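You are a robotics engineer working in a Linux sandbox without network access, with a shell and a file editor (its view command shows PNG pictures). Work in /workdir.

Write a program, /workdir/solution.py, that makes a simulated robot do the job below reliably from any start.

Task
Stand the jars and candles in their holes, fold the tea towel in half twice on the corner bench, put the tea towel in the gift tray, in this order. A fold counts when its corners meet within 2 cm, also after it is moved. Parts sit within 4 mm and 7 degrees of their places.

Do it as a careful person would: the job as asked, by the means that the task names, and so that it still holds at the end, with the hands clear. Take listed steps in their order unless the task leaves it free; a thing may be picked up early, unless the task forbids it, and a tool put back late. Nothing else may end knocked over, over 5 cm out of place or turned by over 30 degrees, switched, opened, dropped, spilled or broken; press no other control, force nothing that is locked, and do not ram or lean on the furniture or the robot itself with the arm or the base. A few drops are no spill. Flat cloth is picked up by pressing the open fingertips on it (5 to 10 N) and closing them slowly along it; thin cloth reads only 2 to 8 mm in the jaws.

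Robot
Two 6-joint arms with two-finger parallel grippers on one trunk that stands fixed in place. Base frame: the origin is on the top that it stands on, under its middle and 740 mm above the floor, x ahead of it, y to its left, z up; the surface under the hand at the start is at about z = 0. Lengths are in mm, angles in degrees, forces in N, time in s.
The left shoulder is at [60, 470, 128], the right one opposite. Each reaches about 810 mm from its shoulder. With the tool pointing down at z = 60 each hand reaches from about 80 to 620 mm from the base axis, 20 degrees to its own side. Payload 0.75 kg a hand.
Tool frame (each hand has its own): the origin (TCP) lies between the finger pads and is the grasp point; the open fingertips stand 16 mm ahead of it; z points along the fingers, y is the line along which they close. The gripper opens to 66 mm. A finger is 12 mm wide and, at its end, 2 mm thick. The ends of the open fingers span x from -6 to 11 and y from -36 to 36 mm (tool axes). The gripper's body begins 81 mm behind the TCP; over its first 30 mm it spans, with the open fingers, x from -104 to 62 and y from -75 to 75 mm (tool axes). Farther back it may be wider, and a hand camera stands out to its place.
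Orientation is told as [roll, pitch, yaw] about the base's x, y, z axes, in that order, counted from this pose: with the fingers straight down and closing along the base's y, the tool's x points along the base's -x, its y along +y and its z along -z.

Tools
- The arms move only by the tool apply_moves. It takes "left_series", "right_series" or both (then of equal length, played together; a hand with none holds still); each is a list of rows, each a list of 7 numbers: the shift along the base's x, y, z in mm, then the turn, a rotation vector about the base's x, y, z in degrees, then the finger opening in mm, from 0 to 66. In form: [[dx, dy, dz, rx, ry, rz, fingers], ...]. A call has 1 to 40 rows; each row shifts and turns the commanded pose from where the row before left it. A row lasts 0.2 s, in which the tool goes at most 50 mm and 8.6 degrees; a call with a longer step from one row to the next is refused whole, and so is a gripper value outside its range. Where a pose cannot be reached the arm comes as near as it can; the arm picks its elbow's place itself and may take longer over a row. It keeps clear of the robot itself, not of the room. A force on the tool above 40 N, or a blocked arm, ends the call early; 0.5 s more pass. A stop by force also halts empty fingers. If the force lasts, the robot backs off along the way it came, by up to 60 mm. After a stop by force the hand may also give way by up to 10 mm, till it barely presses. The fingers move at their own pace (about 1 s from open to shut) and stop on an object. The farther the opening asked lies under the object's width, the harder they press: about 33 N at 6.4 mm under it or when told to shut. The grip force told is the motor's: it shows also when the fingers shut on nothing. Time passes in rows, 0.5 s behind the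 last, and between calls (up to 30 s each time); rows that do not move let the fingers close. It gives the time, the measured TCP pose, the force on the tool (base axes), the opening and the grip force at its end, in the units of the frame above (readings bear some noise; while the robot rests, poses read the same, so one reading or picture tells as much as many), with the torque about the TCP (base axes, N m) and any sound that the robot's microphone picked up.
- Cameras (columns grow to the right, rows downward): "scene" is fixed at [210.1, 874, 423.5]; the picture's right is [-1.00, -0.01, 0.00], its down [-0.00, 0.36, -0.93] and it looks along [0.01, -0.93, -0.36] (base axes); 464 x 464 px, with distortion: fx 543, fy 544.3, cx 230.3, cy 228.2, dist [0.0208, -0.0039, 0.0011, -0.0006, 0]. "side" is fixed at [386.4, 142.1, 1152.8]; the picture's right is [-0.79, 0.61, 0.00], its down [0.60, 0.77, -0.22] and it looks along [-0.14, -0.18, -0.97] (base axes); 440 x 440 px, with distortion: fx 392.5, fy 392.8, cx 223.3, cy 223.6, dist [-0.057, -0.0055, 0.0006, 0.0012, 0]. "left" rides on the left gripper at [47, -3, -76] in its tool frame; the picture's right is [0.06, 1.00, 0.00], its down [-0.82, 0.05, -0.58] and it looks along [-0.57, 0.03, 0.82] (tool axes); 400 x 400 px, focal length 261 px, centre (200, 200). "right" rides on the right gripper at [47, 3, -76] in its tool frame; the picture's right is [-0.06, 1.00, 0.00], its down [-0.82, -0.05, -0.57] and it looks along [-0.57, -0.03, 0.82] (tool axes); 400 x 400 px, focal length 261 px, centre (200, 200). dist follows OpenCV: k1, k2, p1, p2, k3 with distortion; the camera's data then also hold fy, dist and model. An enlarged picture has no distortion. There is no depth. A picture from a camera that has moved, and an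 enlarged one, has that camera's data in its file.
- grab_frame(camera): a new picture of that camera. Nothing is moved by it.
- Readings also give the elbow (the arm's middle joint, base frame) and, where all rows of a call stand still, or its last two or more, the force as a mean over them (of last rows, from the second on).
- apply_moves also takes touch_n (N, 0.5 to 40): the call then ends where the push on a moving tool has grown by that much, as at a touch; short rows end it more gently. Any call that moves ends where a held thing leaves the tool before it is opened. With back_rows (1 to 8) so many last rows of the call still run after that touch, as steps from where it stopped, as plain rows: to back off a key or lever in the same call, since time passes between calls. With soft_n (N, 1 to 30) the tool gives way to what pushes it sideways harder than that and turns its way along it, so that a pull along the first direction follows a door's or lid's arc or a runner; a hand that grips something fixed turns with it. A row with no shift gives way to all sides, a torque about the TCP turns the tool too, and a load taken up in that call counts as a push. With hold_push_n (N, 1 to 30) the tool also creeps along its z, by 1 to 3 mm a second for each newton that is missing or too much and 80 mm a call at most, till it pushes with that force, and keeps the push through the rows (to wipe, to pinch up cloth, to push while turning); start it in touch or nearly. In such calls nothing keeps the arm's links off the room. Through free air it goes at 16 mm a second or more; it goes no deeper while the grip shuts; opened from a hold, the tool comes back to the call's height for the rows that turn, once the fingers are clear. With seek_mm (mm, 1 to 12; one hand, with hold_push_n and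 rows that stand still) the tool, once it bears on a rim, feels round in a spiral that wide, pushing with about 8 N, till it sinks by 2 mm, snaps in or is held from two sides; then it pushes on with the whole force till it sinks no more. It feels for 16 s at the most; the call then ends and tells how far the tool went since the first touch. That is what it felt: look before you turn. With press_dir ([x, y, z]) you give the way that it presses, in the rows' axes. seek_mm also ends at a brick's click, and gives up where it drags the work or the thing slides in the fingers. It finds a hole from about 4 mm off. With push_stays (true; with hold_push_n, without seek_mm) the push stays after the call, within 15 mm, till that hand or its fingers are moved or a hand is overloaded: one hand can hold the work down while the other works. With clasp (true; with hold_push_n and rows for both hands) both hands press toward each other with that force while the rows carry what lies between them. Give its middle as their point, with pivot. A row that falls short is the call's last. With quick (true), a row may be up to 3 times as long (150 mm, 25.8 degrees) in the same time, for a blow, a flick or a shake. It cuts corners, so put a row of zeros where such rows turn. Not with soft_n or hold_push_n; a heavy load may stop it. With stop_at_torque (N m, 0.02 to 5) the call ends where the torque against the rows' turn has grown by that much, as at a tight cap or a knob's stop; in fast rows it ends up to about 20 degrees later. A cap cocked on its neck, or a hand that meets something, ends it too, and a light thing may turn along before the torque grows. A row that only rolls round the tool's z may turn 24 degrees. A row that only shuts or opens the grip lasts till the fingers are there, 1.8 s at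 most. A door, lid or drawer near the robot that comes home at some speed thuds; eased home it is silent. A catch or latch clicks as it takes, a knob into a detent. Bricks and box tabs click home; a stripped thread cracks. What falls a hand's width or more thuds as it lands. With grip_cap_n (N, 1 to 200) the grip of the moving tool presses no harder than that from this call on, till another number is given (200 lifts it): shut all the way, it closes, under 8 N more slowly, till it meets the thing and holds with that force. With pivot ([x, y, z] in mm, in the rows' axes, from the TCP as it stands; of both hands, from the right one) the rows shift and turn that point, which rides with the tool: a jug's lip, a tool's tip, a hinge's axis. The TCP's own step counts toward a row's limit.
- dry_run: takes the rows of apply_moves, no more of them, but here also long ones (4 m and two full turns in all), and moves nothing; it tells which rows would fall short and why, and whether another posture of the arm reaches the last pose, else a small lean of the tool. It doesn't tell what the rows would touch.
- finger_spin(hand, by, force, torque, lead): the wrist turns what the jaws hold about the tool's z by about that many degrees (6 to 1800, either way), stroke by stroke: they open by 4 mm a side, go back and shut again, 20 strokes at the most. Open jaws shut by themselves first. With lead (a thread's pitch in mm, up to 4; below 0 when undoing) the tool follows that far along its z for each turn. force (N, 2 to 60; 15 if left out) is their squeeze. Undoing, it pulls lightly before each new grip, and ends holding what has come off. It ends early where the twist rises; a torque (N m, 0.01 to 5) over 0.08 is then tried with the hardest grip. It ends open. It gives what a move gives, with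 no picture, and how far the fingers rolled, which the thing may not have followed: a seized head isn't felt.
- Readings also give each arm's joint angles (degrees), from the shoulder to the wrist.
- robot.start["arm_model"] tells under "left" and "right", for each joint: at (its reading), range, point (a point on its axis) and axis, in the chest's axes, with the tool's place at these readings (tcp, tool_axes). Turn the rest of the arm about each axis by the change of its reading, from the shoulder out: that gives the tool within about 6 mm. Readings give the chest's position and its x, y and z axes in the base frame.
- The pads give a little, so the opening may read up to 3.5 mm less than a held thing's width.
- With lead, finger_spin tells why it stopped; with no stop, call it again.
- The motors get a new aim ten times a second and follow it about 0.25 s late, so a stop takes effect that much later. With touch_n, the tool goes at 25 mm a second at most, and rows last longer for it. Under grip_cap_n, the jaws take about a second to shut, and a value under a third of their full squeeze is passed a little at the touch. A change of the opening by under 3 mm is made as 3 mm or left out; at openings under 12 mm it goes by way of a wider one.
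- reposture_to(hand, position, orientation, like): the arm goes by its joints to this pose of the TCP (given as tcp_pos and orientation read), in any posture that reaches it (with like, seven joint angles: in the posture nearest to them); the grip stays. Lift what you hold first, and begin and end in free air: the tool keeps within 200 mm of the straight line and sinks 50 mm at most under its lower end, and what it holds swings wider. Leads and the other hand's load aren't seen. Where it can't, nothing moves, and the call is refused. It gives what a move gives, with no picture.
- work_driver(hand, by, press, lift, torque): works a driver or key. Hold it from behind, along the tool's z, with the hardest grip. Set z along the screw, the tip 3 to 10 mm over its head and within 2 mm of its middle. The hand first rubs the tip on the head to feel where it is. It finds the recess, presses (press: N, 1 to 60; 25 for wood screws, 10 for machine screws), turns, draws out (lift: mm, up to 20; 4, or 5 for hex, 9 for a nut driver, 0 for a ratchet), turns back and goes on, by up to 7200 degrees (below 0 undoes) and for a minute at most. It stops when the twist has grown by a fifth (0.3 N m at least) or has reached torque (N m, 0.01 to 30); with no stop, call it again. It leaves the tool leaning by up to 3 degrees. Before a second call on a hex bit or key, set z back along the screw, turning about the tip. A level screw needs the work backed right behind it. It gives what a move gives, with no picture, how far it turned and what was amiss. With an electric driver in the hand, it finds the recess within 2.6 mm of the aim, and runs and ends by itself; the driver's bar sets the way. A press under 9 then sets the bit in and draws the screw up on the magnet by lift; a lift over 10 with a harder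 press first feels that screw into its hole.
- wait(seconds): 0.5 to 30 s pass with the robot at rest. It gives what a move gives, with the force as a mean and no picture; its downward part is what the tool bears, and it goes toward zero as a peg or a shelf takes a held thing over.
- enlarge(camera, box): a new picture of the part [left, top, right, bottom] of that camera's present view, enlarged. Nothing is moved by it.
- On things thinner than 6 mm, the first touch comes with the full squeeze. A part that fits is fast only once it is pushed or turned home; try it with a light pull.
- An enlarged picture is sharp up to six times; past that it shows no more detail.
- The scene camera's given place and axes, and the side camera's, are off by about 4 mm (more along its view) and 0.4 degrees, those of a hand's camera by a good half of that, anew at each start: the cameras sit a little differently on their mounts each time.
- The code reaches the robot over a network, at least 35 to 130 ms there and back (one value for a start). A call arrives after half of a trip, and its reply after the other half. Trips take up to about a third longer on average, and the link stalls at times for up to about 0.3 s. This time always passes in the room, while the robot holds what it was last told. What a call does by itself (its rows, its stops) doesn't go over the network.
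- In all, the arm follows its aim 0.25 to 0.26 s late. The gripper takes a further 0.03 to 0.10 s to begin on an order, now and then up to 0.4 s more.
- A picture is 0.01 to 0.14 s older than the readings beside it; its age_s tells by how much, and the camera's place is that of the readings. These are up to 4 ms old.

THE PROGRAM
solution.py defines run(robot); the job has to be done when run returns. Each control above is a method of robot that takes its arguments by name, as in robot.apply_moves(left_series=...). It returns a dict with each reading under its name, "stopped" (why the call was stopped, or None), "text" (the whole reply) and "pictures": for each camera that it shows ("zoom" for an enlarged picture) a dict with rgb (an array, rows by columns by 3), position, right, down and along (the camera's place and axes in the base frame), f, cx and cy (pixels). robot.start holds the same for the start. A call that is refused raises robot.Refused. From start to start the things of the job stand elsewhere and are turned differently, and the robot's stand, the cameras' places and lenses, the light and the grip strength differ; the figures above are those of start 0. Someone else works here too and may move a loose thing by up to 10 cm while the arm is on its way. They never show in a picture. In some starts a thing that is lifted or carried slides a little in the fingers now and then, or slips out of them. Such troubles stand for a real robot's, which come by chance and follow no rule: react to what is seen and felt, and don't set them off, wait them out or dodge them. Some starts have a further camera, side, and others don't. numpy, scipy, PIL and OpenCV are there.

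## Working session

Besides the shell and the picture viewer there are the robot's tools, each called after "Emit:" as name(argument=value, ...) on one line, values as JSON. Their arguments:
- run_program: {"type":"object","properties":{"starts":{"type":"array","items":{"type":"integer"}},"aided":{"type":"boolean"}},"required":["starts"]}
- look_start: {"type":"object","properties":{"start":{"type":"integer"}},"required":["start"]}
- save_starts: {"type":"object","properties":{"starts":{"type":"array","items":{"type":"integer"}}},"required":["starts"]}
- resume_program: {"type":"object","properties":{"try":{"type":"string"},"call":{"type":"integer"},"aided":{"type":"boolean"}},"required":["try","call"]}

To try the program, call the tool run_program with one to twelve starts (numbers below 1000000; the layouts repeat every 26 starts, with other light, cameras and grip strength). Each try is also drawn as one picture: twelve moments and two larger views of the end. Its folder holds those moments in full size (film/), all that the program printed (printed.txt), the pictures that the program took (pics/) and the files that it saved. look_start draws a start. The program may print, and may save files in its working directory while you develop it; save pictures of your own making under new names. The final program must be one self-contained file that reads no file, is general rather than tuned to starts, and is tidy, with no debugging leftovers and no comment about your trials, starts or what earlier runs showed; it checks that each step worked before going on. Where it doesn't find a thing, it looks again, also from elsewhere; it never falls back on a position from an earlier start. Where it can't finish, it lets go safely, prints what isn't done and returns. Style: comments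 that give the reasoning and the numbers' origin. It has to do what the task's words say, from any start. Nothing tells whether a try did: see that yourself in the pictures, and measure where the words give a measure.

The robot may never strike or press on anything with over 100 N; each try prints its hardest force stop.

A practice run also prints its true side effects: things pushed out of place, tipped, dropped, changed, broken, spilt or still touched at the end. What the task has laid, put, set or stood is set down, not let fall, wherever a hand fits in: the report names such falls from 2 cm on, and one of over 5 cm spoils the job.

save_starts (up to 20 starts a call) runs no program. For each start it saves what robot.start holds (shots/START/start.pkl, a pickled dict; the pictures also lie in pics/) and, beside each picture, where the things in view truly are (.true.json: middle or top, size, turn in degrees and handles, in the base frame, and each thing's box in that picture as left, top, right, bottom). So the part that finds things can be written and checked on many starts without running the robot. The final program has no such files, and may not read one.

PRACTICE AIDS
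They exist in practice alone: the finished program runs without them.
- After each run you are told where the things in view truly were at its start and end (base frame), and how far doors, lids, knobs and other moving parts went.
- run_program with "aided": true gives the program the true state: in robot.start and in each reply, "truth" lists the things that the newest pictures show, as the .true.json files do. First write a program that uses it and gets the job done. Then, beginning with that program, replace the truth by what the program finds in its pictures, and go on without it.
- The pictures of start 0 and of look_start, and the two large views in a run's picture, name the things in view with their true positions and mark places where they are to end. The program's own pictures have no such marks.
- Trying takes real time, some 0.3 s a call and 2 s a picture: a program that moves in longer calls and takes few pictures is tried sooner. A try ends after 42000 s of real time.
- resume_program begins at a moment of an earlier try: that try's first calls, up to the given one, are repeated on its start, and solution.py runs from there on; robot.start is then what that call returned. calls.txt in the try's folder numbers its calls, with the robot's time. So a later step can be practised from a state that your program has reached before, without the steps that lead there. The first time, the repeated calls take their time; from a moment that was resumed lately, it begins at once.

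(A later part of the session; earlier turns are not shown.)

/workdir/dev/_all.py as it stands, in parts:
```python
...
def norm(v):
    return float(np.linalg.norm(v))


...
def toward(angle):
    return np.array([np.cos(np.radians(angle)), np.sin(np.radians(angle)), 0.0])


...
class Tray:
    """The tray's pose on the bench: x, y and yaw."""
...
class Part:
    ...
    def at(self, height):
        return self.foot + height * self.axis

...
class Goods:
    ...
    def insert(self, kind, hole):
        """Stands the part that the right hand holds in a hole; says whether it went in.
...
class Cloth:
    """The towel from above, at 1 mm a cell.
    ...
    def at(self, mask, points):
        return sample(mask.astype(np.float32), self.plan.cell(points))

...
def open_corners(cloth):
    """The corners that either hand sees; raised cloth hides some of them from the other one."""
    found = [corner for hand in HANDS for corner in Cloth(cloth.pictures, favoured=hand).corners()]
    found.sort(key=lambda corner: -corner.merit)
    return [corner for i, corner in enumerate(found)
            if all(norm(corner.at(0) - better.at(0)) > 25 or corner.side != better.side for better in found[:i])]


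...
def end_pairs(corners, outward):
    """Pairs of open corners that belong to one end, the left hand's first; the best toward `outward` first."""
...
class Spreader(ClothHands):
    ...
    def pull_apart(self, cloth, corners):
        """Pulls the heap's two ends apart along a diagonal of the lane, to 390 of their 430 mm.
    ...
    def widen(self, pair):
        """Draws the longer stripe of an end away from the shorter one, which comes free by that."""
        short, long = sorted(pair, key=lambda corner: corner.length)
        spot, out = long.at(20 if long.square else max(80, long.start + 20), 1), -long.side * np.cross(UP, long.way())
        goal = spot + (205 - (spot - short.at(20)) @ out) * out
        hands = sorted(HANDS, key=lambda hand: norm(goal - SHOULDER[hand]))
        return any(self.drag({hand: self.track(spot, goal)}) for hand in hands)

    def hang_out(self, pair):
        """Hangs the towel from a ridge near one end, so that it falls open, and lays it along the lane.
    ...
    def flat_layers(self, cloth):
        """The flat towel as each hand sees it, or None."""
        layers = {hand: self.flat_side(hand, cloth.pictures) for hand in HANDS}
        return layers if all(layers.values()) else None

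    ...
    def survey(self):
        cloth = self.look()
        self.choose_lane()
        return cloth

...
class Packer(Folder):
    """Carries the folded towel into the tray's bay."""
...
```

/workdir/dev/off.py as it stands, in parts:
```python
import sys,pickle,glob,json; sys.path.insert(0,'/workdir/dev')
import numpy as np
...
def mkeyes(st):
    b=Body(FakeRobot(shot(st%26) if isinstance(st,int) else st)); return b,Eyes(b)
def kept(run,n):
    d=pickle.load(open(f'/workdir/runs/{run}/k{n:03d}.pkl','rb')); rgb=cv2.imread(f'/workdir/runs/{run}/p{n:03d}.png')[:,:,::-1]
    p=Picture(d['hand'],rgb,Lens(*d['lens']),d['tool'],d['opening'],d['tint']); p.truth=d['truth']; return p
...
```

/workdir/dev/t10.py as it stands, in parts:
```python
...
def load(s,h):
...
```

```bash
cd /workdir; cat src/60_parts.py; cat src/75_site.py
```

```text
# ---------------------------------------------------------------- standing the jars and candles in their holes

# Neither arm reaches both the board and the tray, so the left hand stands each part on the bench
# near the robot, where the right hand takes it over.
HANDOVER = vec(170, 40, 0)
# The TCP's height over a part's foot: the pads lie on the jar's shoulder and the candle's upper third.
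GRIP_HEIGHT = {JAR: 39.0, CANDLE: 44.0}
# A lying part is taken near its middle, with the TCP so high that the fingertips just clear the bench.
LYING_GRIP, LYING_GRIP_RISE = {JAR: 30.0, CANDLE: 38.0}, 21.0
PAD = vec(3.0, 0, 0)
CARRY_HEIGHT = 165.0
# The hand, its camera's place and what it looks at, in the search for parts.
BOARD_VIEWS = [(LEFT, (330, 330, 380), (350, 290, 30)), (LEFT, (400, 250, 340), (450, 230, 30)),
               (LEFT, (260, 300, 360), (260, 260, 30)), (LEFT, (340, 400, 360), (380, 400, 30))]
STRAY_VIEWS = [(LEFT, (200, 130, 360), (190, 30, 30)), (LEFT, (320, 170, 360), (380, 70, 30)),
               (RIGHT, (220, -230, 360), (220, -160, 30)), (RIGHT, (370, -250, 340), (430, -150, 30)),
               (RIGHT, (330, -450, 360), (370, -480, 30))]


def finger_clearance(place, axes, opening, others):
    """The least gap between the open fingers and other parts; a finger thickens toward the hand."""
    gaps = [99.0]
    for part in others:
        height = np.clip(part.at(part.height)[2] + 4 - (place[2] - FINGERTIP), 0, 80)
        own = (vec(part.foot[:2], place[2]) - place) @ axes - PAD
        half = vec(7 + 0.33 * height, 1.5 + 0.23 * height)
        gaps.append(box_distance(vec(own[0], abs(own[1]) - opening / 2 - half[1]), half) - part.radius)
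    return min(gaps)


def roomiest_yaw(hand, place, opening, others):
    """The yaw for working at `place` from above that is within reach and clears `others`, and its score."""
    def score(yaw):
        margin = min(joint_margin(hand, place + rise * UP, tool_axes(yaw)) for rise in (0, 80))
        room = finger_clearance(place, tool_axes(yaw), opening, others)
        return 20 * min(margin - 3, 0) + 5 * min(room, 12) - 0.1 * abs(joints(hand, place, tool_axes(yaw))[5])

    yaw = max(range(0, 360, 10), key=score)
    return yaw, score(yaw)


def hand_for(place):
    """The right hand, which serves the tray, takes whatever it reaches well."""
    return LEFT if place[1] > 90 or norm((place - SHOULDER[RIGHT])[:2]) > 590 else RIGHT


def nearest(parts, place, within, kinds=(JAR, CANDLE)):
    parts = [part for part in parts if part.kind in kinds and norm((part.middle - place)[:2]) < within]
    return min(parts, key=lambda part: norm((part.middle - place)[:2]), default=None)


def upright_axes(held, yaw):
    """Tool axes that hold the part upright, however it has tilted in the fingers."""
    return tool_axes(yaw) @ turn_y(np.degrees(np.arctan2(held.axis[0], -held.axis[2])))


class Goods:
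    """Brings the jars and candles from wherever they stand into the tray's holes."""

    def __init__(self, body, eyes, site):
        self.body, self.eyes, self.site = body, eyes, site
        self.handover = HANDOVER
        self.seated, self.mishaps = [], []

    def choose_handover(self, room):
        """The spot nearest to the usual one that both hands reach and where `room` leaves space for them."""
        spots = [vec(x, y, 0) for x in range(130, 281, 10) for y in range(-90, 91, 10)]
        spots = [spot for spot in spots if all(joint_margin(hand, spot + rise * UP, tool_axes(heading(spot - SHOULDER[hand]))) > 3
                                               for hand in HANDS for rise in (40, 130))]
        self.handover = max(zip(spots, room(np.array(spots))), key=lambda entry: 5 * min(entry[1], 55) - norm(entry[0] - HANDOVER))[0]

    def view(self, hand, eye, target, roll=0):
        self.body.travel({hand: view_pose(hand, vec(eye), vec(target), roll)}, opening=66)
        return self.eyes.look(hand)

    def level_at(self, place):
        """The height of what a part rests on at that place."""
        tray = self.eyes.tray
        if tray.distance(place) < 0:
            return TRAY_FLOOR if tray.distance(place, BAY_MIDDLE, BAY_HALF) < 0 else TRAY_TOP
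        return BOARD_FLOOR if self.site.board_gap(place) < 0 else 0.0

    def holds(self, hand, kind):
        return abs(self.body.arm[hand].opening - (2 * PART_RADIUS[kind] - 2)) < 4

    def in_hand(self, kind, picture):
        """The held part in tool axes; as it was gripped, if the picture does not tell."""
        return held_part(picture, kind, GRIP_HEIGHT[kind]) or Part(kind, PAD + GRIP_HEIGHT[kind] * UP, -UP)

    def grip(self, hand, kind, pose, opening):
        """Lowers the hand over a part, shuts it and lifts it; says whether it holds the part."""
        body = self.body
        body.fingers([hand], [opening])
        body.move(hand, *pose, speed=70)
        if body.arm[hand].place[2] < pose[0][2] + 6:
            body.fingers([hand], [0])
        if not self.holds(hand, kind):
            body.fingers([hand], [opening])
        body.move(hand, *lifted(pose, 75), speed=110)
        return self.holds(hand, kind)

    def pick(self, hand, part, others):
        """Takes a standing part, looking twice on the way down; says whether the hand holds it."""
        body, kind = self.body, part.kind
        opening, level = 2 * part.radius + 20, max(self.level_at(part.foot), 3.0)
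        axes = tool_axes(roomiest_yaw(hand, part.at(GRIP_HEIGHT[kind]), opening, others)[0])
        body.travel({hand: (part.at(part.height + 60) - axes @ PAD, axes)}, opening=66)
        for within, gap in ((30, 30), (6, None)):
            seen = standing_parts(self.eyes.look(hand), level)
            part = nearest(seen, part.middle, within, [kind])
            if part is None or finger_clearance(part.at(GRIP_HEIGHT[kind]), axes, opening,
                                                [other for other in seen if other is not part]) < -4:
                return False
            if gap:
                body.move(hand, part.at(part.height + gap) - axes @ PAD, axes, speed=100)
        return self.grip(hand, kind, (part.at(GRIP_HEIGHT[kind]) - axes @ PAD, axes), opening)

    def let_go(self, hand, kind):
        """Eases the arm's strain, so that the hand stays put as it opens, and draws it off along the fingers."""
        arm = self.body.arm[hand]
        self.body.move(hand, arm.place - UP, bearing=True)
        self.body.fingers([hand], [2 * PART_RADIUS[kind] + 16])
        self.body.move(hand, arm.place + 70 * unit(UP - arm.axes[:, 2]), speed=90)

    def set_down(self, hand, kind, pose):
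        """Lowers the hand till the bench bears the part, as it should in that pose, and lets go."""
        arm = self.body.arm[hand]
        for depth in (1, 5, 9):
            self.body.move(hand, *lifted(pose, -depth), speed=40, bearing=True)
            if arm.place[2] > pose[0][2] - depth + 2 and arm.force[2] > 6:
                break
        self.let_go(hand, kind)

    def put_down(self, hand, kind):
        """Stands the held part at the handover; says whether it was still in the hand."""
        yaw = heading(self.handover - SHOULDER[hand])
        self.body.travel({hand: (self.handover + (GRIP_HEIGHT[kind] + 35) * UP, tool_axes(yaw))}, height=CARRY_HEIGHT)
        if not self.holds(hand, kind):
            return False
        held = self.in_hand(kind, self.eyes.look(hand))
        axes = upright_axes(held, yaw)
        self.set_down(hand, kind, (self.handover - axes @ held.foot, axes))
        return True

    def roomiest(self, ways, opening):
        """Of (cost, hand, pose), the one that is cheap, within reach and clear, also on the way down to it."""
        return cheapest(ways, [way[0] for way in ways], lambda way: 20 * self.site.lack(
            [{way[1]: lifted(way[2], rise)} for rise in (4, 90)], opening))[1:]

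    def wick_up(self, candle):
        """The lying candle with its axis toward the wick, by a look at the end that faces a hand."""
        hand = hand_for(candle.middle)
        if candle.axis @ (SHOULDER[hand] - candle.middle) < 0:
            candle = candle.reversed()
        end = candle.at(GOLDEN[CANDLE][1])
        self.body.travel({hand: view_pose(hand, end + 130 * candle.axis + 170 * UP, end, 0)}, opening=66)
        return candle if wick_shows(self.eyes.look(hand, [candle.foot, end], 20), candle) else candle.reversed()

    def stand_up(self, part, others):
        """Stands a lying part at the handover; says whether it got there.

        So near to the bench the hand cannot lie level. It takes the part leaning from its top end,
        and sets it down leaning the rest of the quarter turn the other way. Where there is no room
        for that, it first lays the part at the handover, its top roughly toward the hand's own side."""
        body, kind, opening = self.body, part.kind, 2 * part.radius + 24
        part = self.wick_up(part) if kind == CANDLE else part
        self.site.loose_parts = others + [known for known in self.site.loose_parts if not nearest([known], part.middle, 25)]
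        grip = raised(part.at(LYING_GRIP[kind]), self.level_at(part.middle) + LYING_GRIP_RISE)
        slants = [(cost, tool_axes(heading(part.axis) + facing, lean))
                  for cost, facing, lean in ((0, 0, -33), (20, 180, 48), (120, 0, 0), (120, 180, 0))]
        hand, (place, axes) = self.roomiest([(cost + 10 * (hand != hand_for(grip)), hand, (grip - axes @ PAD, axes))
                                             for hand in HANDS for cost, axes in slants], opening)
        body.park([OTHER[hand]])
        body.travel({hand: (place + 60 * UP, axes)}, opening=66)
        if not self.grip(hand, kind, (place, axes), opening):
            return False
        held = Part(kind, (part.foot - place) @ axes, part.axis @ axes)
        if held.lying:
            turned = turn_z(heading(SHOULDER[hand] - self.handover) - 40 * SIDE[hand] - heading(part.axis)) @ axes
            pose = self.handover + part.radius * UP - turned @ held.middle, turned
        else:
            turns = [upright_axes(held, yaw) for yaw in range(0, 360, 15)]
            poses = [(self.handover - turned @ held.foot, turned) for turned in turns]
            pose = self.roomiest([(0.1 * abs(joints(hand, *pose)[5]), hand, pose) for pose in poses], opening)[1]
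        body.travel({hand: lifted(pose, 30)}, height=CARRY_HEIGHT)
        if not self.holds(hand, kind):
            return False
        self.set_down(hand, kind, pose)
        body.park([hand], opening=66)
        return True

    def insert(self, kind, hole):
        """Stands the part that the right hand holds in a hole; says whether it went in.

        The hole leaves half a millimetre of play, less than the arm can hit. So the part goes in
        tilted: its low edge dips into the hole and is drawn against the wall, which centres it,
        and the part is then set upright about that edge. It tilts toward a finger, as the jaws
        hold it stiffly that way."""
        body, eyes, arm, radius = self.body, self.eyes, self.body.arm[RIGHT], PART_RADIUS[kind]
        tilt, dip = 14.0, radius * np.sin(np.radians(14.0))
        held, aside = Part(kind, PAD + GRIP_HEIGHT[kind] * UP, -UP), 0.0

        def pose(tilt, inside, height):
            upright, low = upright_axes(held, yaw), toward(yaw + side)
            axes = turn(tilt * np.cross(UP, low)) @ upright
            edge = eyes.tray.to_base(hole, TRAY_TOP + height) + (radius - inside) * low + aside * toward(yaw)
            return edge - axes @ (held.foot + radius * low @ upright), axes

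        def depth():
            return TRAY_TOP - (arm.place + arm.axes @ held.foot)[2]

        ways = []
        for yaw in range(0, 360, 10):
            for side in (90, -90):
                poses = pose(tilt, 4, 50), pose(tilt, 4, 0), pose(0, 0, TRAY_FLOOR - TRAY_TOP)
                margin = min(joint_margin(RIGHT, *at) for at in poses)
                room = min(finger_clearance(*at, 2 * radius + 16, self.seated) for at in poses[1:])
                ways.append((20 * min(margin - 3, 0) + 5 * min(room, 15) - 0.1 * abs(joints(RIGHT, *poses[2])[5]),
                             yaw, side))
        _, yaw, side = max(ways)
        body.travel({RIGHT: pose(tilt, 4, 50)}, height=CARRY_HEIGHT)
        for aside in (0.0, 0.0, 2.0, -2.0):
            for height in (14, None):
                if not self.holds(RIGHT, kind):
                    return False
                picture = eyes.look(RIGHT)
                eyes.survey.loosen_tray(2 if height else 0.5, 0.5)
                if not eyes.track_tray(picture, 25) and height:
                    return False
                held = self.in_hand(kind, picture)
                if height:
                    body.move(RIGHT, *pose(tilt, 4, height), speed=70)
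            body.follow({RIGHT: [pose(tilt, 4, 5), pose(tilt, 4, -dip)]}, speed=25, bearing=True)
            body.follow({RIGHT: [pose(tilt, -2, -dip - 0.5), pose(tilt / 2, -2, -dip - 1), pose(0, -1, -dip - 3)]},
                        speed=12, bearing=True)
            if depth() > 1.5 or arm.force[2] < 8:
                body.move(RIGHT, *pose(0, 0, TRAY_FLOOR - TRAY_TOP - 2), speed=20, bearing=True, touch_n=8)
            if depth() > 10 and self.holds(RIGHT, kind):
                now = held_part(eyes.look(RIGHT), kind, GRIP_HEIGHT[kind])
                # The part's top tells whether it went down with the hand, or gave way in the fingers.
                if now and norm(now.at(now.height) - held.at(held.height)) < 6:
                    self.let_go(RIGHT, kind)
                    return True
            body.move(RIGHT, arm.place + 25 * UP, speed=60)
            body.move(RIGHT, *pose(tilt, 4, 50), speed=80)
        return False

    def look_at_holes(self):
        """Notes the parts that stand in holes, and gives the other holes; finds the tray anew if it has been moved."""
        eyes = self.eyes
        for _ in range(3):
            middle = eyes.tray.to_base(vec(0, 90), TRAY_TOP)
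            eye = middle - 30 * toward(heading(middle - SHOULDER[RIGHT])) + 290 * UP
            rows = [eyes.tray.to_base(at, 70) for _, at in HOLES]
            poses = [looking_at(RIGHT, eye, middle, facing) for facing in range(0, 360, 10)]
            pose = max(poses, key=lambda pose: 20 * min(joint_margin(RIGHT, *pose) - 3, 0)
                       + min(eyes.room_in_view(RIGHT, pose, rows), 40) - 0.1 * abs(joints(RIGHT, *pose)[5]))
            self.body.travel({RIGHT: pose}, opening=66)
            picture = eyes.look(RIGHT)
            eyes.survey.loosen_tray(4, 1.5)
            if eyes.track_tray(picture):
                parts = [Part(kind, eyes.tray.to_base(at, TRAY_FLOOR)) for kind, at in HOLES]
                self.seated = [part for part in parts if stands_at(picture, part)]
                return [hole for hole, part in zip(HOLES, parts) if part not in self.seated]
            locate_tray(self.body, eyes)
        raise Trouble("the tray's holes are not to be seen")

    def loose_in(self, picture, level=3.0):
        """The parts out of their holes that the picture shows steeply enough to place them."""
        def aside(part):
            return norm((part.middle - picture.lens.place)[:2])

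        # A lying candle may pass for a standing one; only from straight above do they differ clearly.
        standing = standing_parts(picture, level)
        sure = [part for part in standing if part.kind == JAR or aside(part) > 55]
        lying = lying_parts(picture, sure + self.seated, level)
        standing = [part for part in standing if part in sure or not nearest(lying, part.middle, 30)]
        return [part for part in standing + lying if aside(part) < 280 and not nearest(self.seated, part.middle, 20)]

    def inspect(self, place):
        """The loose parts in a picture from straight above that place."""
        hand, level = hand_for(place), self.level_at(place)
        self.body.park([OTHER[hand]])
        eye = raised(place, 290) - 10 * toward(heading(place - SHOULDER[hand]))
        return self.loose_in(self.view(hand, eye, raised(place, level)), level)

    def find(self, kinds, views):
        """A part of one of these kinds that is not in a hole, and the parts around it.

        What blocks the handover goes first, then what the fingers have most room round."""
        def trouble(part):
            return part.lying + sum(norm((part.middle - place)[:2]) < 40 for place in self.mishaps)

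        def score(part):
            room = roomiest_yaw(hand_for(part.foot), raised(part.middle, 45), 2 * part.radius + 20,
                                [other for other in seen if other is not part])[1]
            return room - 60 * trouble(part) + 200 * (norm((part.middle - self.handover)[:2]) < 110)

        for roll in (0, 70):
            for hand, eye, target in views:
                self.body.park([OTHER[hand]])
                seen = self.loose_in(self.view(hand, eye, target, roll))
                for part in sorted((part for part in seen if part.kind in kinds), key=score, reverse=True):
                    if trouble(part) or self.level_at(part.middle) > BOARD_FLOOR:
                        seen = self.inspect(part.middle)
                        part = nearest(seen, part.middle, 50, kinds)
                    if part:
                        return part, [other for other in seen if other is not part]
        raise Trouble("no further jar or candle is to be seen")

    def bring(self, part, others, hole):
        """Takes a standing part into a hole; says whether that worked.

        One that is found on the tray may lean on a hole's rim, so it is stood on the bench first."""
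        hand, kind = hand_for(part.foot), part.kind
        if hand == LEFT or self.eyes.tray.distance(part.foot) < 0:
            if hand == LEFT:
                self.site.loose_parts = others
            self.body.park([OTHER[hand]])
            if not (self.pick(hand, part, others + self.seated) and self.put_down(hand, kind)):
                return False
            part, others = Part(kind, self.handover), []
        self.body.park([LEFT], opening=66)
        if not self.pick(RIGHT, part, others + self.seated):
            return False
        if self.insert(kind, hole):
            return True
        if self.holds(RIGHT, kind):
            self.put_down(RIGHT, kind)
        return False

    def stand_all(self):
        """Fills all holes, and looks after each part whether it stands in its hole."""
        tidy = True
        for _ in range(20):
            empty = self.look_at_holes()
            if not empty:
                self.site.loose_parts = []
                return
            # After a mishap a part may be anywhere on the way, and must not be left in the way.
            part, others = self.find({kind for kind, _ in empty},
                                     BOARD_VIEWS + STRAY_VIEWS if tidy else STRAY_VIEWS + BOARD_VIEWS)
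            if part.lying:
                tidy, done = False, self.stand_up(part, others)
            else:
                tidy = done = self.bring(part, others, next(at for kind, at in empty if kind == part.kind))
            if not done:
                self.mishaps.append(part.middle)
        raise Trouble("not all jars and candles stand in their holes")


# ---------------------------------------------------------------- the room left for the towel

# The board's floor and rim are 6 and 10 mm high; a candle on it or in its hole reaches up to 80 mm.
BOARD_FLOOR, BOARD_TOP, PARTS_TOP = 6.0, 10.0, 80.0


def rectangle(middle, angle, half, count=12):
    return vec(middle[:2], 0) + raised(box_sides(0, vec(half), count)[0] / 0.975, 0) @ turn_z(angle).T


def cheapest(choices, costs, lack):
    """The choice for which cost and `lack` are least together; the latter is slow to work out."""
    best = (np.inf, None)
    for index in np.argsort(costs):
        if costs[index] >= best[0]:
            break
        best = min(best, (costs[index] + lack(choices[index]), choices[index]), key=lambda entry: entry[0])
    return best[1]


class Site:
    """What the towel and the hands have to keep clear of: tray, board, parts, trunk and wall."""

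    def __init__(self, eyes):
        self.eyes = eyes
        self.plan = Plan((0, -100), (660, 620), 2.0)
        self.board = np.zeros(self.plan.shape, bool)
        self.from_board = np.full(self.plan.shape, 500.0)
        self.loose_parts = []

    def notice(self, picture):
        """Marks the board where the picture shows its tan, and clears it where it shows bench or towel."""
        seen = self.plan.draw(picture.lens, shrink(picture.free & (picture.light > 35), 2), BOARD_TOP) > 0.99
        warmth = self.plan.draw(picture.lens, blur(picture.warmth, 1.0), BOARD_TOP)
        yellow = self.plan.draw(picture.lens, picture.yellow, BOARD_TOP)
        tan = seen & (warmth > 0.11) & (yellow > -0.12) & (self.eyes.tray.distance(self.plan.xy) > 150)
        board = self.board & ~(seen & (warmth < 0.07)) | tan
        for piece in pieces(grow(shrink(board, 3), 3), 1000)[:1]:
            hull = cv2.convexHull(border(piece))
            self.board = cv2.fillConvexPoly(np.zeros(self.plan.shape, np.uint8), hull, 1) > 0
            self.from_board = distance_to(self.board) - distance_to(~self.board)
            self.from_board *= self.plan.step

    @property
    def board_edge(self):
        return np.min(self.plan.xy[self.board][:, 1], initial=250.0)

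    def board_gap(self, points):
        return sample(self.from_board, self.plan.cell(points), 300.0)

    def gap(self, points):
        """Level distance to the nearest thing. Cloth may brush the board, which is low and empty."""
        points = np.asarray(points)
        return np.min([self.eyes.tray.distance(points), self.board_gap(points) + 6, WALL_X - points[..., 0],
                       np.linalg.norm(points[..., :2], axis=-1) - 55], axis=0)

    def room(self, hand, pose, opening):
        """The least gap that an arm in this pose leaves to any of these things."""
        balls, tray = arm_balls(hand, *pose, opening), self.eyes.tray
        places, radii = balls[:, :3], balls[:, 3]
        tall = [(tray.to_base(at, 0), PART_RADIUS[kind]) for kind, at in HOLES]
        tall += [(part.middle, part.radius + 5) for part in self.loose_parts]
        prisms = [(np.maximum(tray.distance(places), -tray.distance(places, BAY_MIDDLE, BAY_HALF)), TRAY_TOP),
                  (self.board_gap(places), BOARD_TOP)]
        prisms += [(np.linalg.norm((places - foot)[:, :2], axis=1) - radius, PARTS_TOP) for foot, radius in tall]
        gaps = [np.hypot(np.maximum(beside, 0), np.maximum(places[:, 2] - top, 0)) - radii for beside, top in prisms]
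        # The balls behind the fingers are some 15 mm larger than the hand.
        above_bench = (places[:, 2] - radii)[2 * len(FINGER_BALLS):] + 15
        # Where the tray stands farther to the right, so does the wall.
        wall_y = min(WALL_Y, tray.to_base(TRAY_CORNERS, 0)[:, 1].min() - 20)
        walls = np.minimum(WALL_X - places[:, 0], places[:, 1] - wall_y) - radii
        return min(np.min(gaps), above_bench.min(), walls.min(), ball_gap(balls, TRUNK_BALLS))

    def lack(self, steps, opening):
        """By how many mm or degrees the worst of these sets of poses is out of reach or too near to something."""
        return max(max(2 - joint_margin(hand, *pose), 5 - self.room(hand, pose, opening), 0)
                   + max(8 - clearance(poses, opening), 0) for poses in steps for hand, pose in poses.items())

    def crowding(self, middles, angle, half):
        """How badly a rectangle of cloth at each of these places would run against something."""
        gaps = self.gap(np.asarray(middles)[..., None, :] + rectangle((0, 0), angle, half, 16))
        return np.maximum(14 - gaps.min(-1), 0) ** 2 / 14 + 0.05 * np.maximum(40 - gaps.min(-1), 0)

    def way_for(self, half, start, goal, handles):
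        """The least crowded way for a rectangle of cloth between two poses (middle, angle).

        It goes in steps of up to 10 degrees and 30 mm, and keeps its `handles` well within reach."""
        plan = Plan((120, -200), (470, 300), 10.0)
        turned = wrap(goal[1] - start[1])
        angles = start[1] + turned * vec([0] * 4, np.linspace(0, 1, int(abs(turned) / 10) + 2), [1] * 4)
        effort = 0.15 * (np.mgrid[-3:4, -3:4] ** 2).sum(0)
        totals = [np.linalg.norm(plan.points(0) - start[0], axis=2) ** 2]
        for angle in angles:
            cost = self.crowding(plan.points(0), angle, half)
            for hand, handle in handles.items():
                places = plan.points(0) + turn_z(angle) @ handle
                cost += np.maximum(170 - np.linalg.norm(places, axis=2), 0)
                cost += np.maximum(np.linalg.norm(places - on_bench(SHOULDER[hand]), axis=2) - 590, 0)
            totals.append(cost + ndimage.grey_erosion(totals[-1], structure=-effort, mode="nearest"))
        way = [goal]
        for total, angle in zip(totals[:0:-1], angles[::-1]):
            step = ((plan.points(0) - way[-1][0]) ** 2).sum(2) / plan.step ** 2
            way.append((plan.points(0).reshape(-1, 3)[(total + 0.15 * step + 1e3 * (step > 19)).argmin()], angle))
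        return [start] + way[::-1]

    def best_ways(self, ways, opening):
        """Picks from each hand's list of (cost, poses) so that all is within reach and keeps clear.

        Gives the poses for each hand, and by how many mm or degrees the best choice still falls short."""
        def lack(hand, poses):
            rolls = [joints(hand, *pose)[5] for pose in poses]
            wraps_round = np.abs(np.diff(rolls)).max(initial=0) > 150
            return (max(2 - min(joint_margin(hand, *pose) for pose in poses), 0) + 50 * wraps_round
                    + max(5 - min(self.room(hand, pose, opening) for pose in poses), 0))

        ranked = [sorted(((cost + 10 * (short := lack(hand, poses)), short, poses) for cost, poses in options),
                         key=lambda way: way[0])[:20] for hand, options in ways.items()]
        best = (np.inf, np.inf, None)
        for choice in sorted(product(*ranked), key=lambda choice: sum(way[0] for way in choice)):
            cost, short = (sum(way[i] for way in choice) for i in (0, 1))
            if cost >= best[0]:
                break
            paths = dict(zip(ways, (way[2] for way in choice)))
            close = max(10 - min(clearance(dict(zip(paths, poses)), opening) for poses in zip(*paths.values())), 0)
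            best = min(best, (cost + 10 * close, short + close, paths), key=lambda entry: entry[0])
        return best[2], best[1]

    def lane(self):
        """The middle and heading of the roomiest place for the flat towel that both hands reach, and the gap it leaves."""
        def gap(y, angle):
            return self.gap(rectangle((320, y), angle, (LENGTH / 2, WIDTH / 2), 24)).min()

        def score(place):
            room = gap(*place)
            return min(room, 15) + 0.2 * min(room, 45) - 0.1 * abs(place[0] - 20) - 0.4 * abs(place[1])

        y, angle = max(product(range(-60, 171, 4), range(-12, 13, 2)), key=score)
        return vec(320, y, 0), float(angle), gap(y, angle)
```

```bash
cd /workdir; cat > dev/t120.py <<'EOF'
import sys; sys.path.insert(0,'/workdir/dev')
from off import *
import time,faulthandler,resource
faulthandler.dump_traceback_later(100,exit=True)
run='162_start101'
b,e=mkeyes(0)
e.mount,e.tint,e.survey.covariance,tp,terms=pickle.load(open(f'/workdir/runs/{run}/cal.pkl','rb'))[:5]
e.survey.tray=Tray(tp)
t=Packer(b,e); t.site.from_board=pickle.load(open(f'/workdir/runs/{run}/site.pkl','rb')); t.site.board=t.site.from_board<0
def T(n,f):
    t0=time.time(); r=f(); print(n,'%.1fs'%(time.time()-t0),resource.getrusage(0).ru_maxrss//1000,'MB',flush=True); return r
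c=T('cloth',lambda:Cloth([kept(run,n) for n in (85,86,87,88)]))
T('lane',t.choose_lane)
print(T('flat',lambda:t.flat_layers(c)))
cs=T('corners',lambda:open_corners(c))
print([(k.side,k.at(0),k.start,k.length,k.square) for k in cs], c.span)
ps=end_pairs(cs,toward(0)*0.05); print(len(ps))
if ps: print(norm(ps[0][0].at(40) - ps[0][1].at(40)))
class Stop(Exception): pass
def td(*a,**k): raise Stop
t.touch_down=td
for n,f in (('widen',lambda:t.widen(ps[0])),('hang',lambda:t.hang_out(ps[0])),('pull',lambda:t.pull_apart(c,cs))):
    t0=time.time()
    try: print(n,f())
    except (Stop,IndexError) as x: print(n,repr(x),time.time()-t0)
EOF
python3 dev/t120.py
```

```text
cloth 1.3s 331 MB
lane 0.6s 331 MB
flat 0.2s 331 MB
None
corners 0.3s 331 MB
[(1, array([491.72, 114.92,   0.  ]), np.float64(7.0), np.float64(87.18085735648859), np.True_), (-1, array([487.79, -92.89,   0.  ]), np.float64(19.0), np.float64(225.0624307242549), np.False_), (1, array([138.91, -34.15,   0.  ]), np.float64(58.0), np.float64(354.67034440155993), np.False_), (-1, array([301.16,  88.89,   0.  ]), np.float64(41.0), np.float64(81.08730562893183), np.False_)] 409.8975481751507
1
198.3647830118164
widen Stop() 0.34979724884033203
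hang Stop() 0.051758766174316406
pull False
```

```bash
cd /workdir; cat src/20_motion.py; sed -n 20,174p src/10_core.py
```

```text
# ---------------------------------------------------------------- moving

ROW_TIME, ROW_TURN, MAX_ROWS = 0.2, 7.8, 40


def parked(hand):
    return vec(300, 330 * SIDE[hand], 280), tool_axes(0)


class Arm:
    """One arm: its last reading, and how far each joint's command stands ahead of it (its play).

    The command itself is never told. For each joint, a Kalman filter over the play and the
    friction's size learns both from where the free arm comes to rest."""

    def __init__(self, hand):
        self.hand = hand
        self.play, self.friction = np.zeros(6), np.ones(6)
        self.doubt = np.tile(np.diag([1.0, 0.25 ** 2]), (6, 1, 1))
        self.asked_opening = None
        self.bias = PoseBias(hand)

    def read(self, reply):
        get = lambda name: reply[f"{self.hand}_{name}"]
        self.read_place = vec(get("tcp_pos"))
        self.read_axes = Rotation.from_euler("xyz", get("orientation"), degrees=True).as_matrix() @ FINGERS_DOWN
        self.force = vec(get("wrist_force"))
        # The elbow is straight at a reading of 11 degrees.
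        self.turned_over = get("joint angles")[3] < 11
        self.opening = get("opening")
        self.grip = get("grasp_force")
        if self.asked_opening is None:
            self.asked_opening = 0.0 if self.grip > 5 else min(self.opening, 66.0)

    @property
    def pose(self):
        return self.bias.true_pose(self.read_place, self.read_axes)

    @property
    def place(self):
        return self.pose[0]

    @property
    def axes(self):
        return self.pose[1]

    def command(self, q):
        frames, _, _, tcp = links(self.hand, q + joint_lag(self.hand, q)[0] + self.play)
        return tcp, frames[5]

    def rows(self, poses, opening):
        """Rows that take the arm through `poses` (as read), with the joints' lag allowed for."""
        q = joints(self.hand, self.read_place, self.read_axes)
        place, axes = self.command(q)
        rows, play = [], self.play
        for pose in poses:
            next_q = joints(self.hand, *pose)
            friction = joint_lag(self.hand, next_q)[1] * self.friction
            self.play = np.clip(self.play + 5 * (next_q - q), -friction, friction)
            next_place, next_axes = self.command(next_q)
            rows.append(vec(next_place - place, rotvec(next_axes @ axes.T), opening).tolist())
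            q, place, axes = next_q, next_place, next_axes
        self.play = play
        return rows

    def moved(self, rows, reply, bearing):
        """Takes a move's reply; what the rows asked and the joints did not follow is their play."""
        before = expected = joints(self.hand, self.read_place, self.read_axes)
        place, axes = self.command(before)
        for row in rows:
            place, axes = place + row[:3], turn(row[3:6]) @ axes
            asked = joints(self.hand, place, axes)
            weight, friction = joint_lag(self.hand, expected)
            way = np.clip((asked - weight - expected) / (friction * self.friction), -1, 1)
            expected = asked - weight - way * friction * self.friction
        self.read(reply)
        self.asked_opening = rows[-1][6]
        q = joints(self.hand, self.read_place, self.read_axes)
        weight, friction = joint_lag(self.hand, q)
        self.play = asked - q - weight
        if reply["stopped"] or f"{self.hand} hand out of reach" in reply["text"]:
            self.play = np.clip(-weight, -friction, friction)
        elif not bearing:
            self.doubt[:, 0, 0] += (0.15 * friction) ** 2 * (abs(q - before).sum() / 20 + 0.1)
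            for j in range(6):
                if abs(q[j] - before[j]) > 0.08 and abs(way[j]) > 0.9:
                    self.learn_play(j, np.sign(way[j]) * friction[j])
                elif abs(self.play[j]) > friction[j] * self.friction[j]:
                    self.learn_play(j, np.sign(self.play[j]) * friction[j])

    def learn_play(self, j, edge):
        """Joint j was dragged along, so its play is truly at this edge of the friction's band."""
        slopes, noise = vec(1, edge), (0.3 * abs(edge) + 0.02) ** 2
        surprise = self.play[j] - edge * self.friction[j]
        if surprise ** 2 > 6 * (slopes @ self.doubt[j] @ slopes + noise):
            # The robot has shifted the command by itself, as it does to keep up a push.
            self.doubt[j, 0, 0] += 25 * surprise ** 2
        gain = self.doubt[j] @ slopes / (slopes @ self.doubt[j] @ slopes + noise)
        self.doubt[j] -= np.outer(gain, slopes @ self.doubt[j])
        self.play[j] -= gain[0] * surprise
        self.friction[j] = np.clip(self.friction[j] + gain[1] * surprise, 0.4, 1.8)


class Body:
    """Moves the two arms along straight lines between true poses."""

    def __init__(self, robot):
        self.robot = robot
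        self.arm = {hand: Arm(hand) for hand in HANDS}
        for arm in self.arm.values():
            arm.read(robot.start)

    def apply(self, series, bearing=False, **options):
        """Plays rows for one hand or both; gives why they were stopped, or None.

        `bearing` tells that the move ends against something, which says nothing about friction."""
        parts = np.max([[np.ceil(max(norm(row[:3]) / 49.5, norm(row[3:6]) / 8.5, 1)) for row in rows]
                        for rows in series.values()], axis=0).astype(int).tolist()
        series = {hand: [[v / n for v in row[:6]] + row[6:] for row, n in zip(rows, parts) for _ in range(n)]
                  for hand, rows in series.items()}
        count = len(next(iter(series.values())))
        for first in range(0, count, MAX_ROWS):
            part = {hand: rows[first:first + MAX_ROWS] for hand, rows in series.items()}
            reply = self.robot.apply_moves(**{f"{hand}_series": rows for hand, rows in part.items()}, **options)
            for hand, arm in self.arm.items():
                if hand in part:
                    arm.moved(part[hand], reply, bearing or "hold_push_n" in options)
                else:
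                    arm.read(reply)
            self.reply = reply
            if reply["stopped"]:
                return reply["stopped"]
        return None

    def follow(self, paths, speed=220.0, opening=None, rest=1, **options):
        """Takes each hand in `paths` through its list of (place, axes), the hands in step."""
        knots = {}
        for hand, path in paths.items():
            arm = self.arm[hand]
            places, axes = zip((arm.read_place, arm.read_axes), *(arm.bias.read_pose(*pose) for pose in path))
            knots[hand] = np.array(places), Rotation.from_matrix(np.array(axes))
        length = np.max([np.maximum(np.linalg.norm(np.diff(places, axis=0), axis=1) / (speed * ROW_TIME),
                                    np.degrees((turns[1:] * turns[:-1].inv()).magnitude()) / ROW_TURN)
                         for places, turns in knots.values()], axis=0)
        times = vec(0, np.cumsum(np.maximum(length, 1e-3)))
        ticks = np.linspace(0, times[-1], int(np.ceil(times[-1])) + 1)[1:]
        series = {}
        for hand, (places, turns) in knots.items():
            arm = self.arm[hand]
            poses = zip(np.array([np.interp(ticks, times, column) for column in places.T]).T,
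                        Slerp(times, turns)(ticks).as_matrix())
            asked = arm.asked_opening if opening is None else opening
            series[hand] = arm.rows(poses, asked) + [[0] * 6 + [asked]] * rest
        return self.apply(series, **options)

    def move(self, hand, place, axes=None, **options):
        axes = self.arm[hand].axes if axes is None else axes
        return self.follow({hand: [(vec(place), axes)]}, **options)

    def route(self, hand, goal, height, spread):
        """Up to `height`, outward by `spread`, by the joints to the same beside the goal, and in to it."""
        ends = [within_reach(hand, vec(place[:2], height), axes) if place[2] < height else (place, axes)
                for place, axes in (self.arm[hand].pose, goal)]
        floor = min(place[2] for place, _ in ends)
        aside = [joints(hand, place + [0, SIDE[hand] * spread, 0], axes) for place, axes in ends]
        between = [links(hand, q) for q in np.linspace(*aside, 14)]
        between = [(vec(tcp[:2], max(tcp[2], floor)), frames[5]) for frames, _, _, tcp in between]
        return [ends[0]] + between + [ends[1], goal]

    def routes(self, goals, height):
        """The most direct routes for the hands in `goals` on which the arms keep apart.

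        If need be, they use up the 15 mm by which the hands' balls are too large."""
        still = {hand: self.arm[hand].pose for hand in HANDS if hand not in goals}
        for gap, (spread, lift) in product((20, 0, -15), ((0, 0), (70, 0), (150, 0), (150, 120), (240, 120))):
            paths = {hand: self.route(hand, goal, height + lift, spread) for hand, goal in goals.items()}
            gaps = [clearance({**still, **dict(zip(paths, poses))}, 40) for poses in zip(*paths.values())]
            if min(gaps) >= min(gap, gaps[0] - 3, gaps[-1] - 3):
                return paths
        raise Trouble("the arms are in each other's way")

    def restore_elbow(self, hand):
        """Brings back an elbow that has turned over at full stretch, which no row can do."""
        arm = self.arm[hand]
        place, axes = within_reach(hand, arm.read_place + 30 * UP, arm.read_axes)
        arm.read(self.robot.reposture_to(
            hand=hand, position=place.tolist(), like=np.insert(joints(hand, place, axes), 2, 0).tolist(),
            orientation=Rotation.from_matrix(axes @ FINGERS_DOWN).as_euler("xyz", degrees=True).tolist()))
        arm.play = np.zeros(6)

    def travel(self, goals, height=150.0, **options):
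        """Moves to the poses in `goals`, not sideways below `height`.

        Up there the joints go straight to their goal, so no joint leaves its range on the way.
        A row that brushes the end of the reach ends its call; the rest is then planned anew."""
        for _ in range(3):
            stopped = self.follow(self.routes(goals, height), **options)
            if stuck := [hand for hand in goals if self.arm[hand].turned_over and self.arm[hand].place[2] > 80]:
                for hand in stuck:
                    self.restore_elbow(hand)
            elif stopped or all(norm(self.arm[hand].place - pose[0]) < 25 for hand, pose in goals.items()):
                break
        return stopped

    def park(self, hands=HANDS, **options):
        return self.travel({hand: parked(hand) for hand in hands}, **options)

    def settle(self, goals, tolerance=2.0, tries=3, **options):
        """Moves to the poses in `goals` and takes up what the soft joints leave over."""
        for _ in range(tries):
            stopped = self.follow({hand: [pose] for hand, pose in goals.items()}, rest=1, **options)
            goals = {hand: pose for hand, pose in goals.items()
                     if norm(self.arm[hand].place - pose[0]) > tolerance}
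            if stopped or not goals:
                return stopped
        return None

    def shift(self, shifts, rows=1, **options):
        """Shifts the command as it stands, as is needed while a hand bears on something."""
        return self.apply({hand: [vec(vec(by) / rows, 0, 0, 0, self.arm[hand].asked_opening).tolist()] * rows
                           for hand, by in shifts.items()}, **options)

    def fingers(self, hands, openings, **options):
        return self.apply({hand: [[0] * 6 + [float(o)] for o in openings] for hand in hands}, **options)


class Slip(Exception):
    """A hand missed the towel or lost it."""


# ---------------------------------------------------------------- geometry

def vec(*parts):
    return np.hstack(parts).astype(float)


def on_bench(v):
    return vec(v[:2], 0)


def norm(v):
    return float(np.linalg.norm(v))


def unit(v):
    return np.asarray(v, float) / max(norm(v), 1e-9)


def wrap(angle):
    return (angle + 180.0) % 360.0 - 180.0


def heading(v):
    return float(np.degrees(np.arctan2(v[1], v[0])))


def toward(angle):
    return np.array([np.cos(np.radians(angle)), np.sin(np.radians(angle)), 0.0])


def turn(rotvec):
    return cv2.Rodrigues(np.radians(np.asarray(rotvec, float)))[0]


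def rotvec(matrix):
    return Rotation.from_matrix(matrix).as_rotvec(degrees=True)


def turn_y(angle):
    return turn([0, angle, 0])


def turn_z(angle):
    return turn([0, 0, angle])


FINGERS_DOWN = np.diag([-1.0, 1.0, -1.0])


def tool_axes(yaw, lean=0.0):
    """Tool axes with the hand camera facing `yaw` and the fingers leaning that way by `lean`.

    The lean is about the closing line, so both fingertips stay at one height."""
    return turn_z(yaw) @ turn_y(-lean) @ FINGERS_DOWN


# ---------------------------------------------------------------- arm kinematics

# From robot.start["arm_model"]: the elbow lies 300 mm along and 60 mm ahead of the upper arm,
# the wrist's middle 300 mm beyond it and the TCP 200 mm beyond that.
SHOULDER = {hand: vec(60, 470 * SIDE[hand], 128) for hand in HANDS}
UPPER_ARM, FOREARM, HAND_LENGTH = vec(60, 0, 300), 300.0, 200.0
FINGERTIP = 16.0
# The joints' ranges with a margin. The shoulder leans back by 28 degrees at most, which keeps
# the elbow off the wall and the cabinet; the wrist stays off its singular straight posture.
JOINT_LOW = vec(-40, -28, 19, -145, 12, -168)
JOINT_HIGH = vec(115, 67, 163, 145, 122, 168)


def links(hand, q):
    """The axes of each link, and the places of elbow, wrist and TCP, at joint angles q."""
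    s = -SIDE[hand]
    frames = [turn_z(s * q[0])]
    for step in (turn_y(q[1]), turn_y(q[2]), turn_z(s * q[3]), turn_y(q[4]), turn_z(s * q[5])):
        frames.append(frames[-1] @ step)
    elbow = SHOULDER[hand] + frames[1] @ UPPER_ARM
    wrist = elbow + FOREARM * frames[2][:, 2]
    return frames, elbow, wrist, wrist + HAND_LENGTH * frames[5][:, 2]


def joints(hand, place, axes):
    """Joint angles (elbow up) for a TCP pose; beyond reach, those of the stretched arm."""
    s = -SIDE[hand]
    w = place - HAND_LENGTH * axes[:, 2] - SHOULDER[hand]
    upper = norm(UPPER_ARM)
    bend = np.arccos(np.clip((w @ w - upper ** 2 - FOREARM ** 2) / (2 * upper * FOREARM), -1, 1))
    rise = np.arctan2(np.hypot(w[0], w[1]), w[2]) - np.arctan2(
        FOREARM * np.sin(bend), upper + FOREARM * np.cos(bend))
    q1 = np.degrees(rise - np.arctan2(UPPER_ARM[0], UPPER_ARM[2]))
    pitch = np.degrees(rise + bend)
    m = (turn_z(heading(w)) @ turn_y(pitch)).T @ axes
    return vec(s * heading(w), q1, pitch - q1, s * heading(m[:, 2]),
               np.degrees(np.arccos(np.clip(m[2, 2], -1, 1))), s * heading((-m[2, 0], m[2, 1])))


def joint_margin(hand, place, axes):
    """Degrees left to the nearest end of a joint's range; below 0 if out of reach."""
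    q = joints(hand, place, axes)
    return float(min((q - JOINT_LOW).min(), (JOINT_HIGH - q).min()))


def overreach(hand, place, axes):
    """How far the wrist has to come level toward the shoulder for the elbow to be safely bent, 9 mm short of straight."""
    wrist = place - HAND_LENGTH * axes[:, 2] - SHOULDER[hand]
    return max(norm(wrist[:2]) - np.sqrt(max(597 ** 2 - wrist[2] ** 2, 0)), 0)


def within_reach(hand, place, axes):
    """The pose, drawn in by its overreach."""
    return place - overreach(hand, place, axes) * unit(on_bench(place - HAND_LENGTH * axes[:, 2] - SHOULDER[hand])), axes


def joint_lag(hand, q):
    """How far each joint's command stands from the joint: by weight, and either way by friction.

    Fitted to resting readings: both grow with the lever of the links that a joint carries."""
    frames, *places = links(hand, q)
    elbow, wrist, tcp = ((place - SHOULDER[hand]) @ frames[0][:, 0] / 400 for place in places)
    outer = 0.77 * wrist + 0.23 * tcp
    sag = vec(0, 0.45 * elbow + 0.9 * outer, 0.55 * (outer - elbow), 0, 0, 0)
    return -sag, vec(0.1, 0.42, 0.1, 0.06, 0.2, 0.08) + vec(0, 0.47, 0.8, 0, 0, 0) * abs(sag)


# The hand as balls (x, y, z, radius) in tool axes, from the given sizes and from pictures: one shut
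# finger from its tip on; then the rail, motor, hand camera, the wide mount opposite to it, and wrist.
FINGER_BALLS = np.array([[4, 1, 8, 9], [2, 10, -15, 17], [-2, 17, -42, 25]], float)
HAND_BALLS = np.array([[-10, 55, -75, 38], [-10, -55, -75, 38], [-12, 0, -80, 38], [-15, 0, -115, 42],
                       [48, 0, -78, 18], [-65, 0, -120, 25], [-100, 0, -110, 28], [0, 0, -160, 45],
                       [0, 0, -200, 45]], float)
# The trunk: a post 100 mm high, and a mast that leans back from it.
TRUNK_BALLS = np.array([[0, 0, z, 52] for z in (10, 45, 80)] + [[-0.3 * z, 0, 100 + z, 28] for z in range(30, 500, 35)])


def arm_balls(hand, place, axes, opening):
    _, elbow, wrist, _ = links(hand, joints(hand, place, axes))
    finger = FINGER_BALLS + [0, opening / 2, 0, 0]
    own = np.vstack([finger, finger * [1, -1, 1, 1], HAND_BALLS])
    forearm = [vec(wrist + share * (elbow - wrist), 35) for share in np.linspace(0.15, 1, 7)]
    return np.vstack([np.c_[place + own[:, :3] @ axes.T, own[:, 3]], forearm])


def ball_gap(these, those):
    return float((np.linalg.norm(these[:, None, :3] - those[:, :3], axis=2) - these[:, 3:] - those[:, 3]).min())


def clearance(poses, opening=66.0):
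    """The least gap that arms in these poses leave to each other and to the trunk."""
    balls = [arm_balls(hand, *pose, opening) for hand, pose in poses.items()]
    return min(ball_gap(these, those) for these, those in combinations(balls + [TRUNK_BALLS], 2))
```

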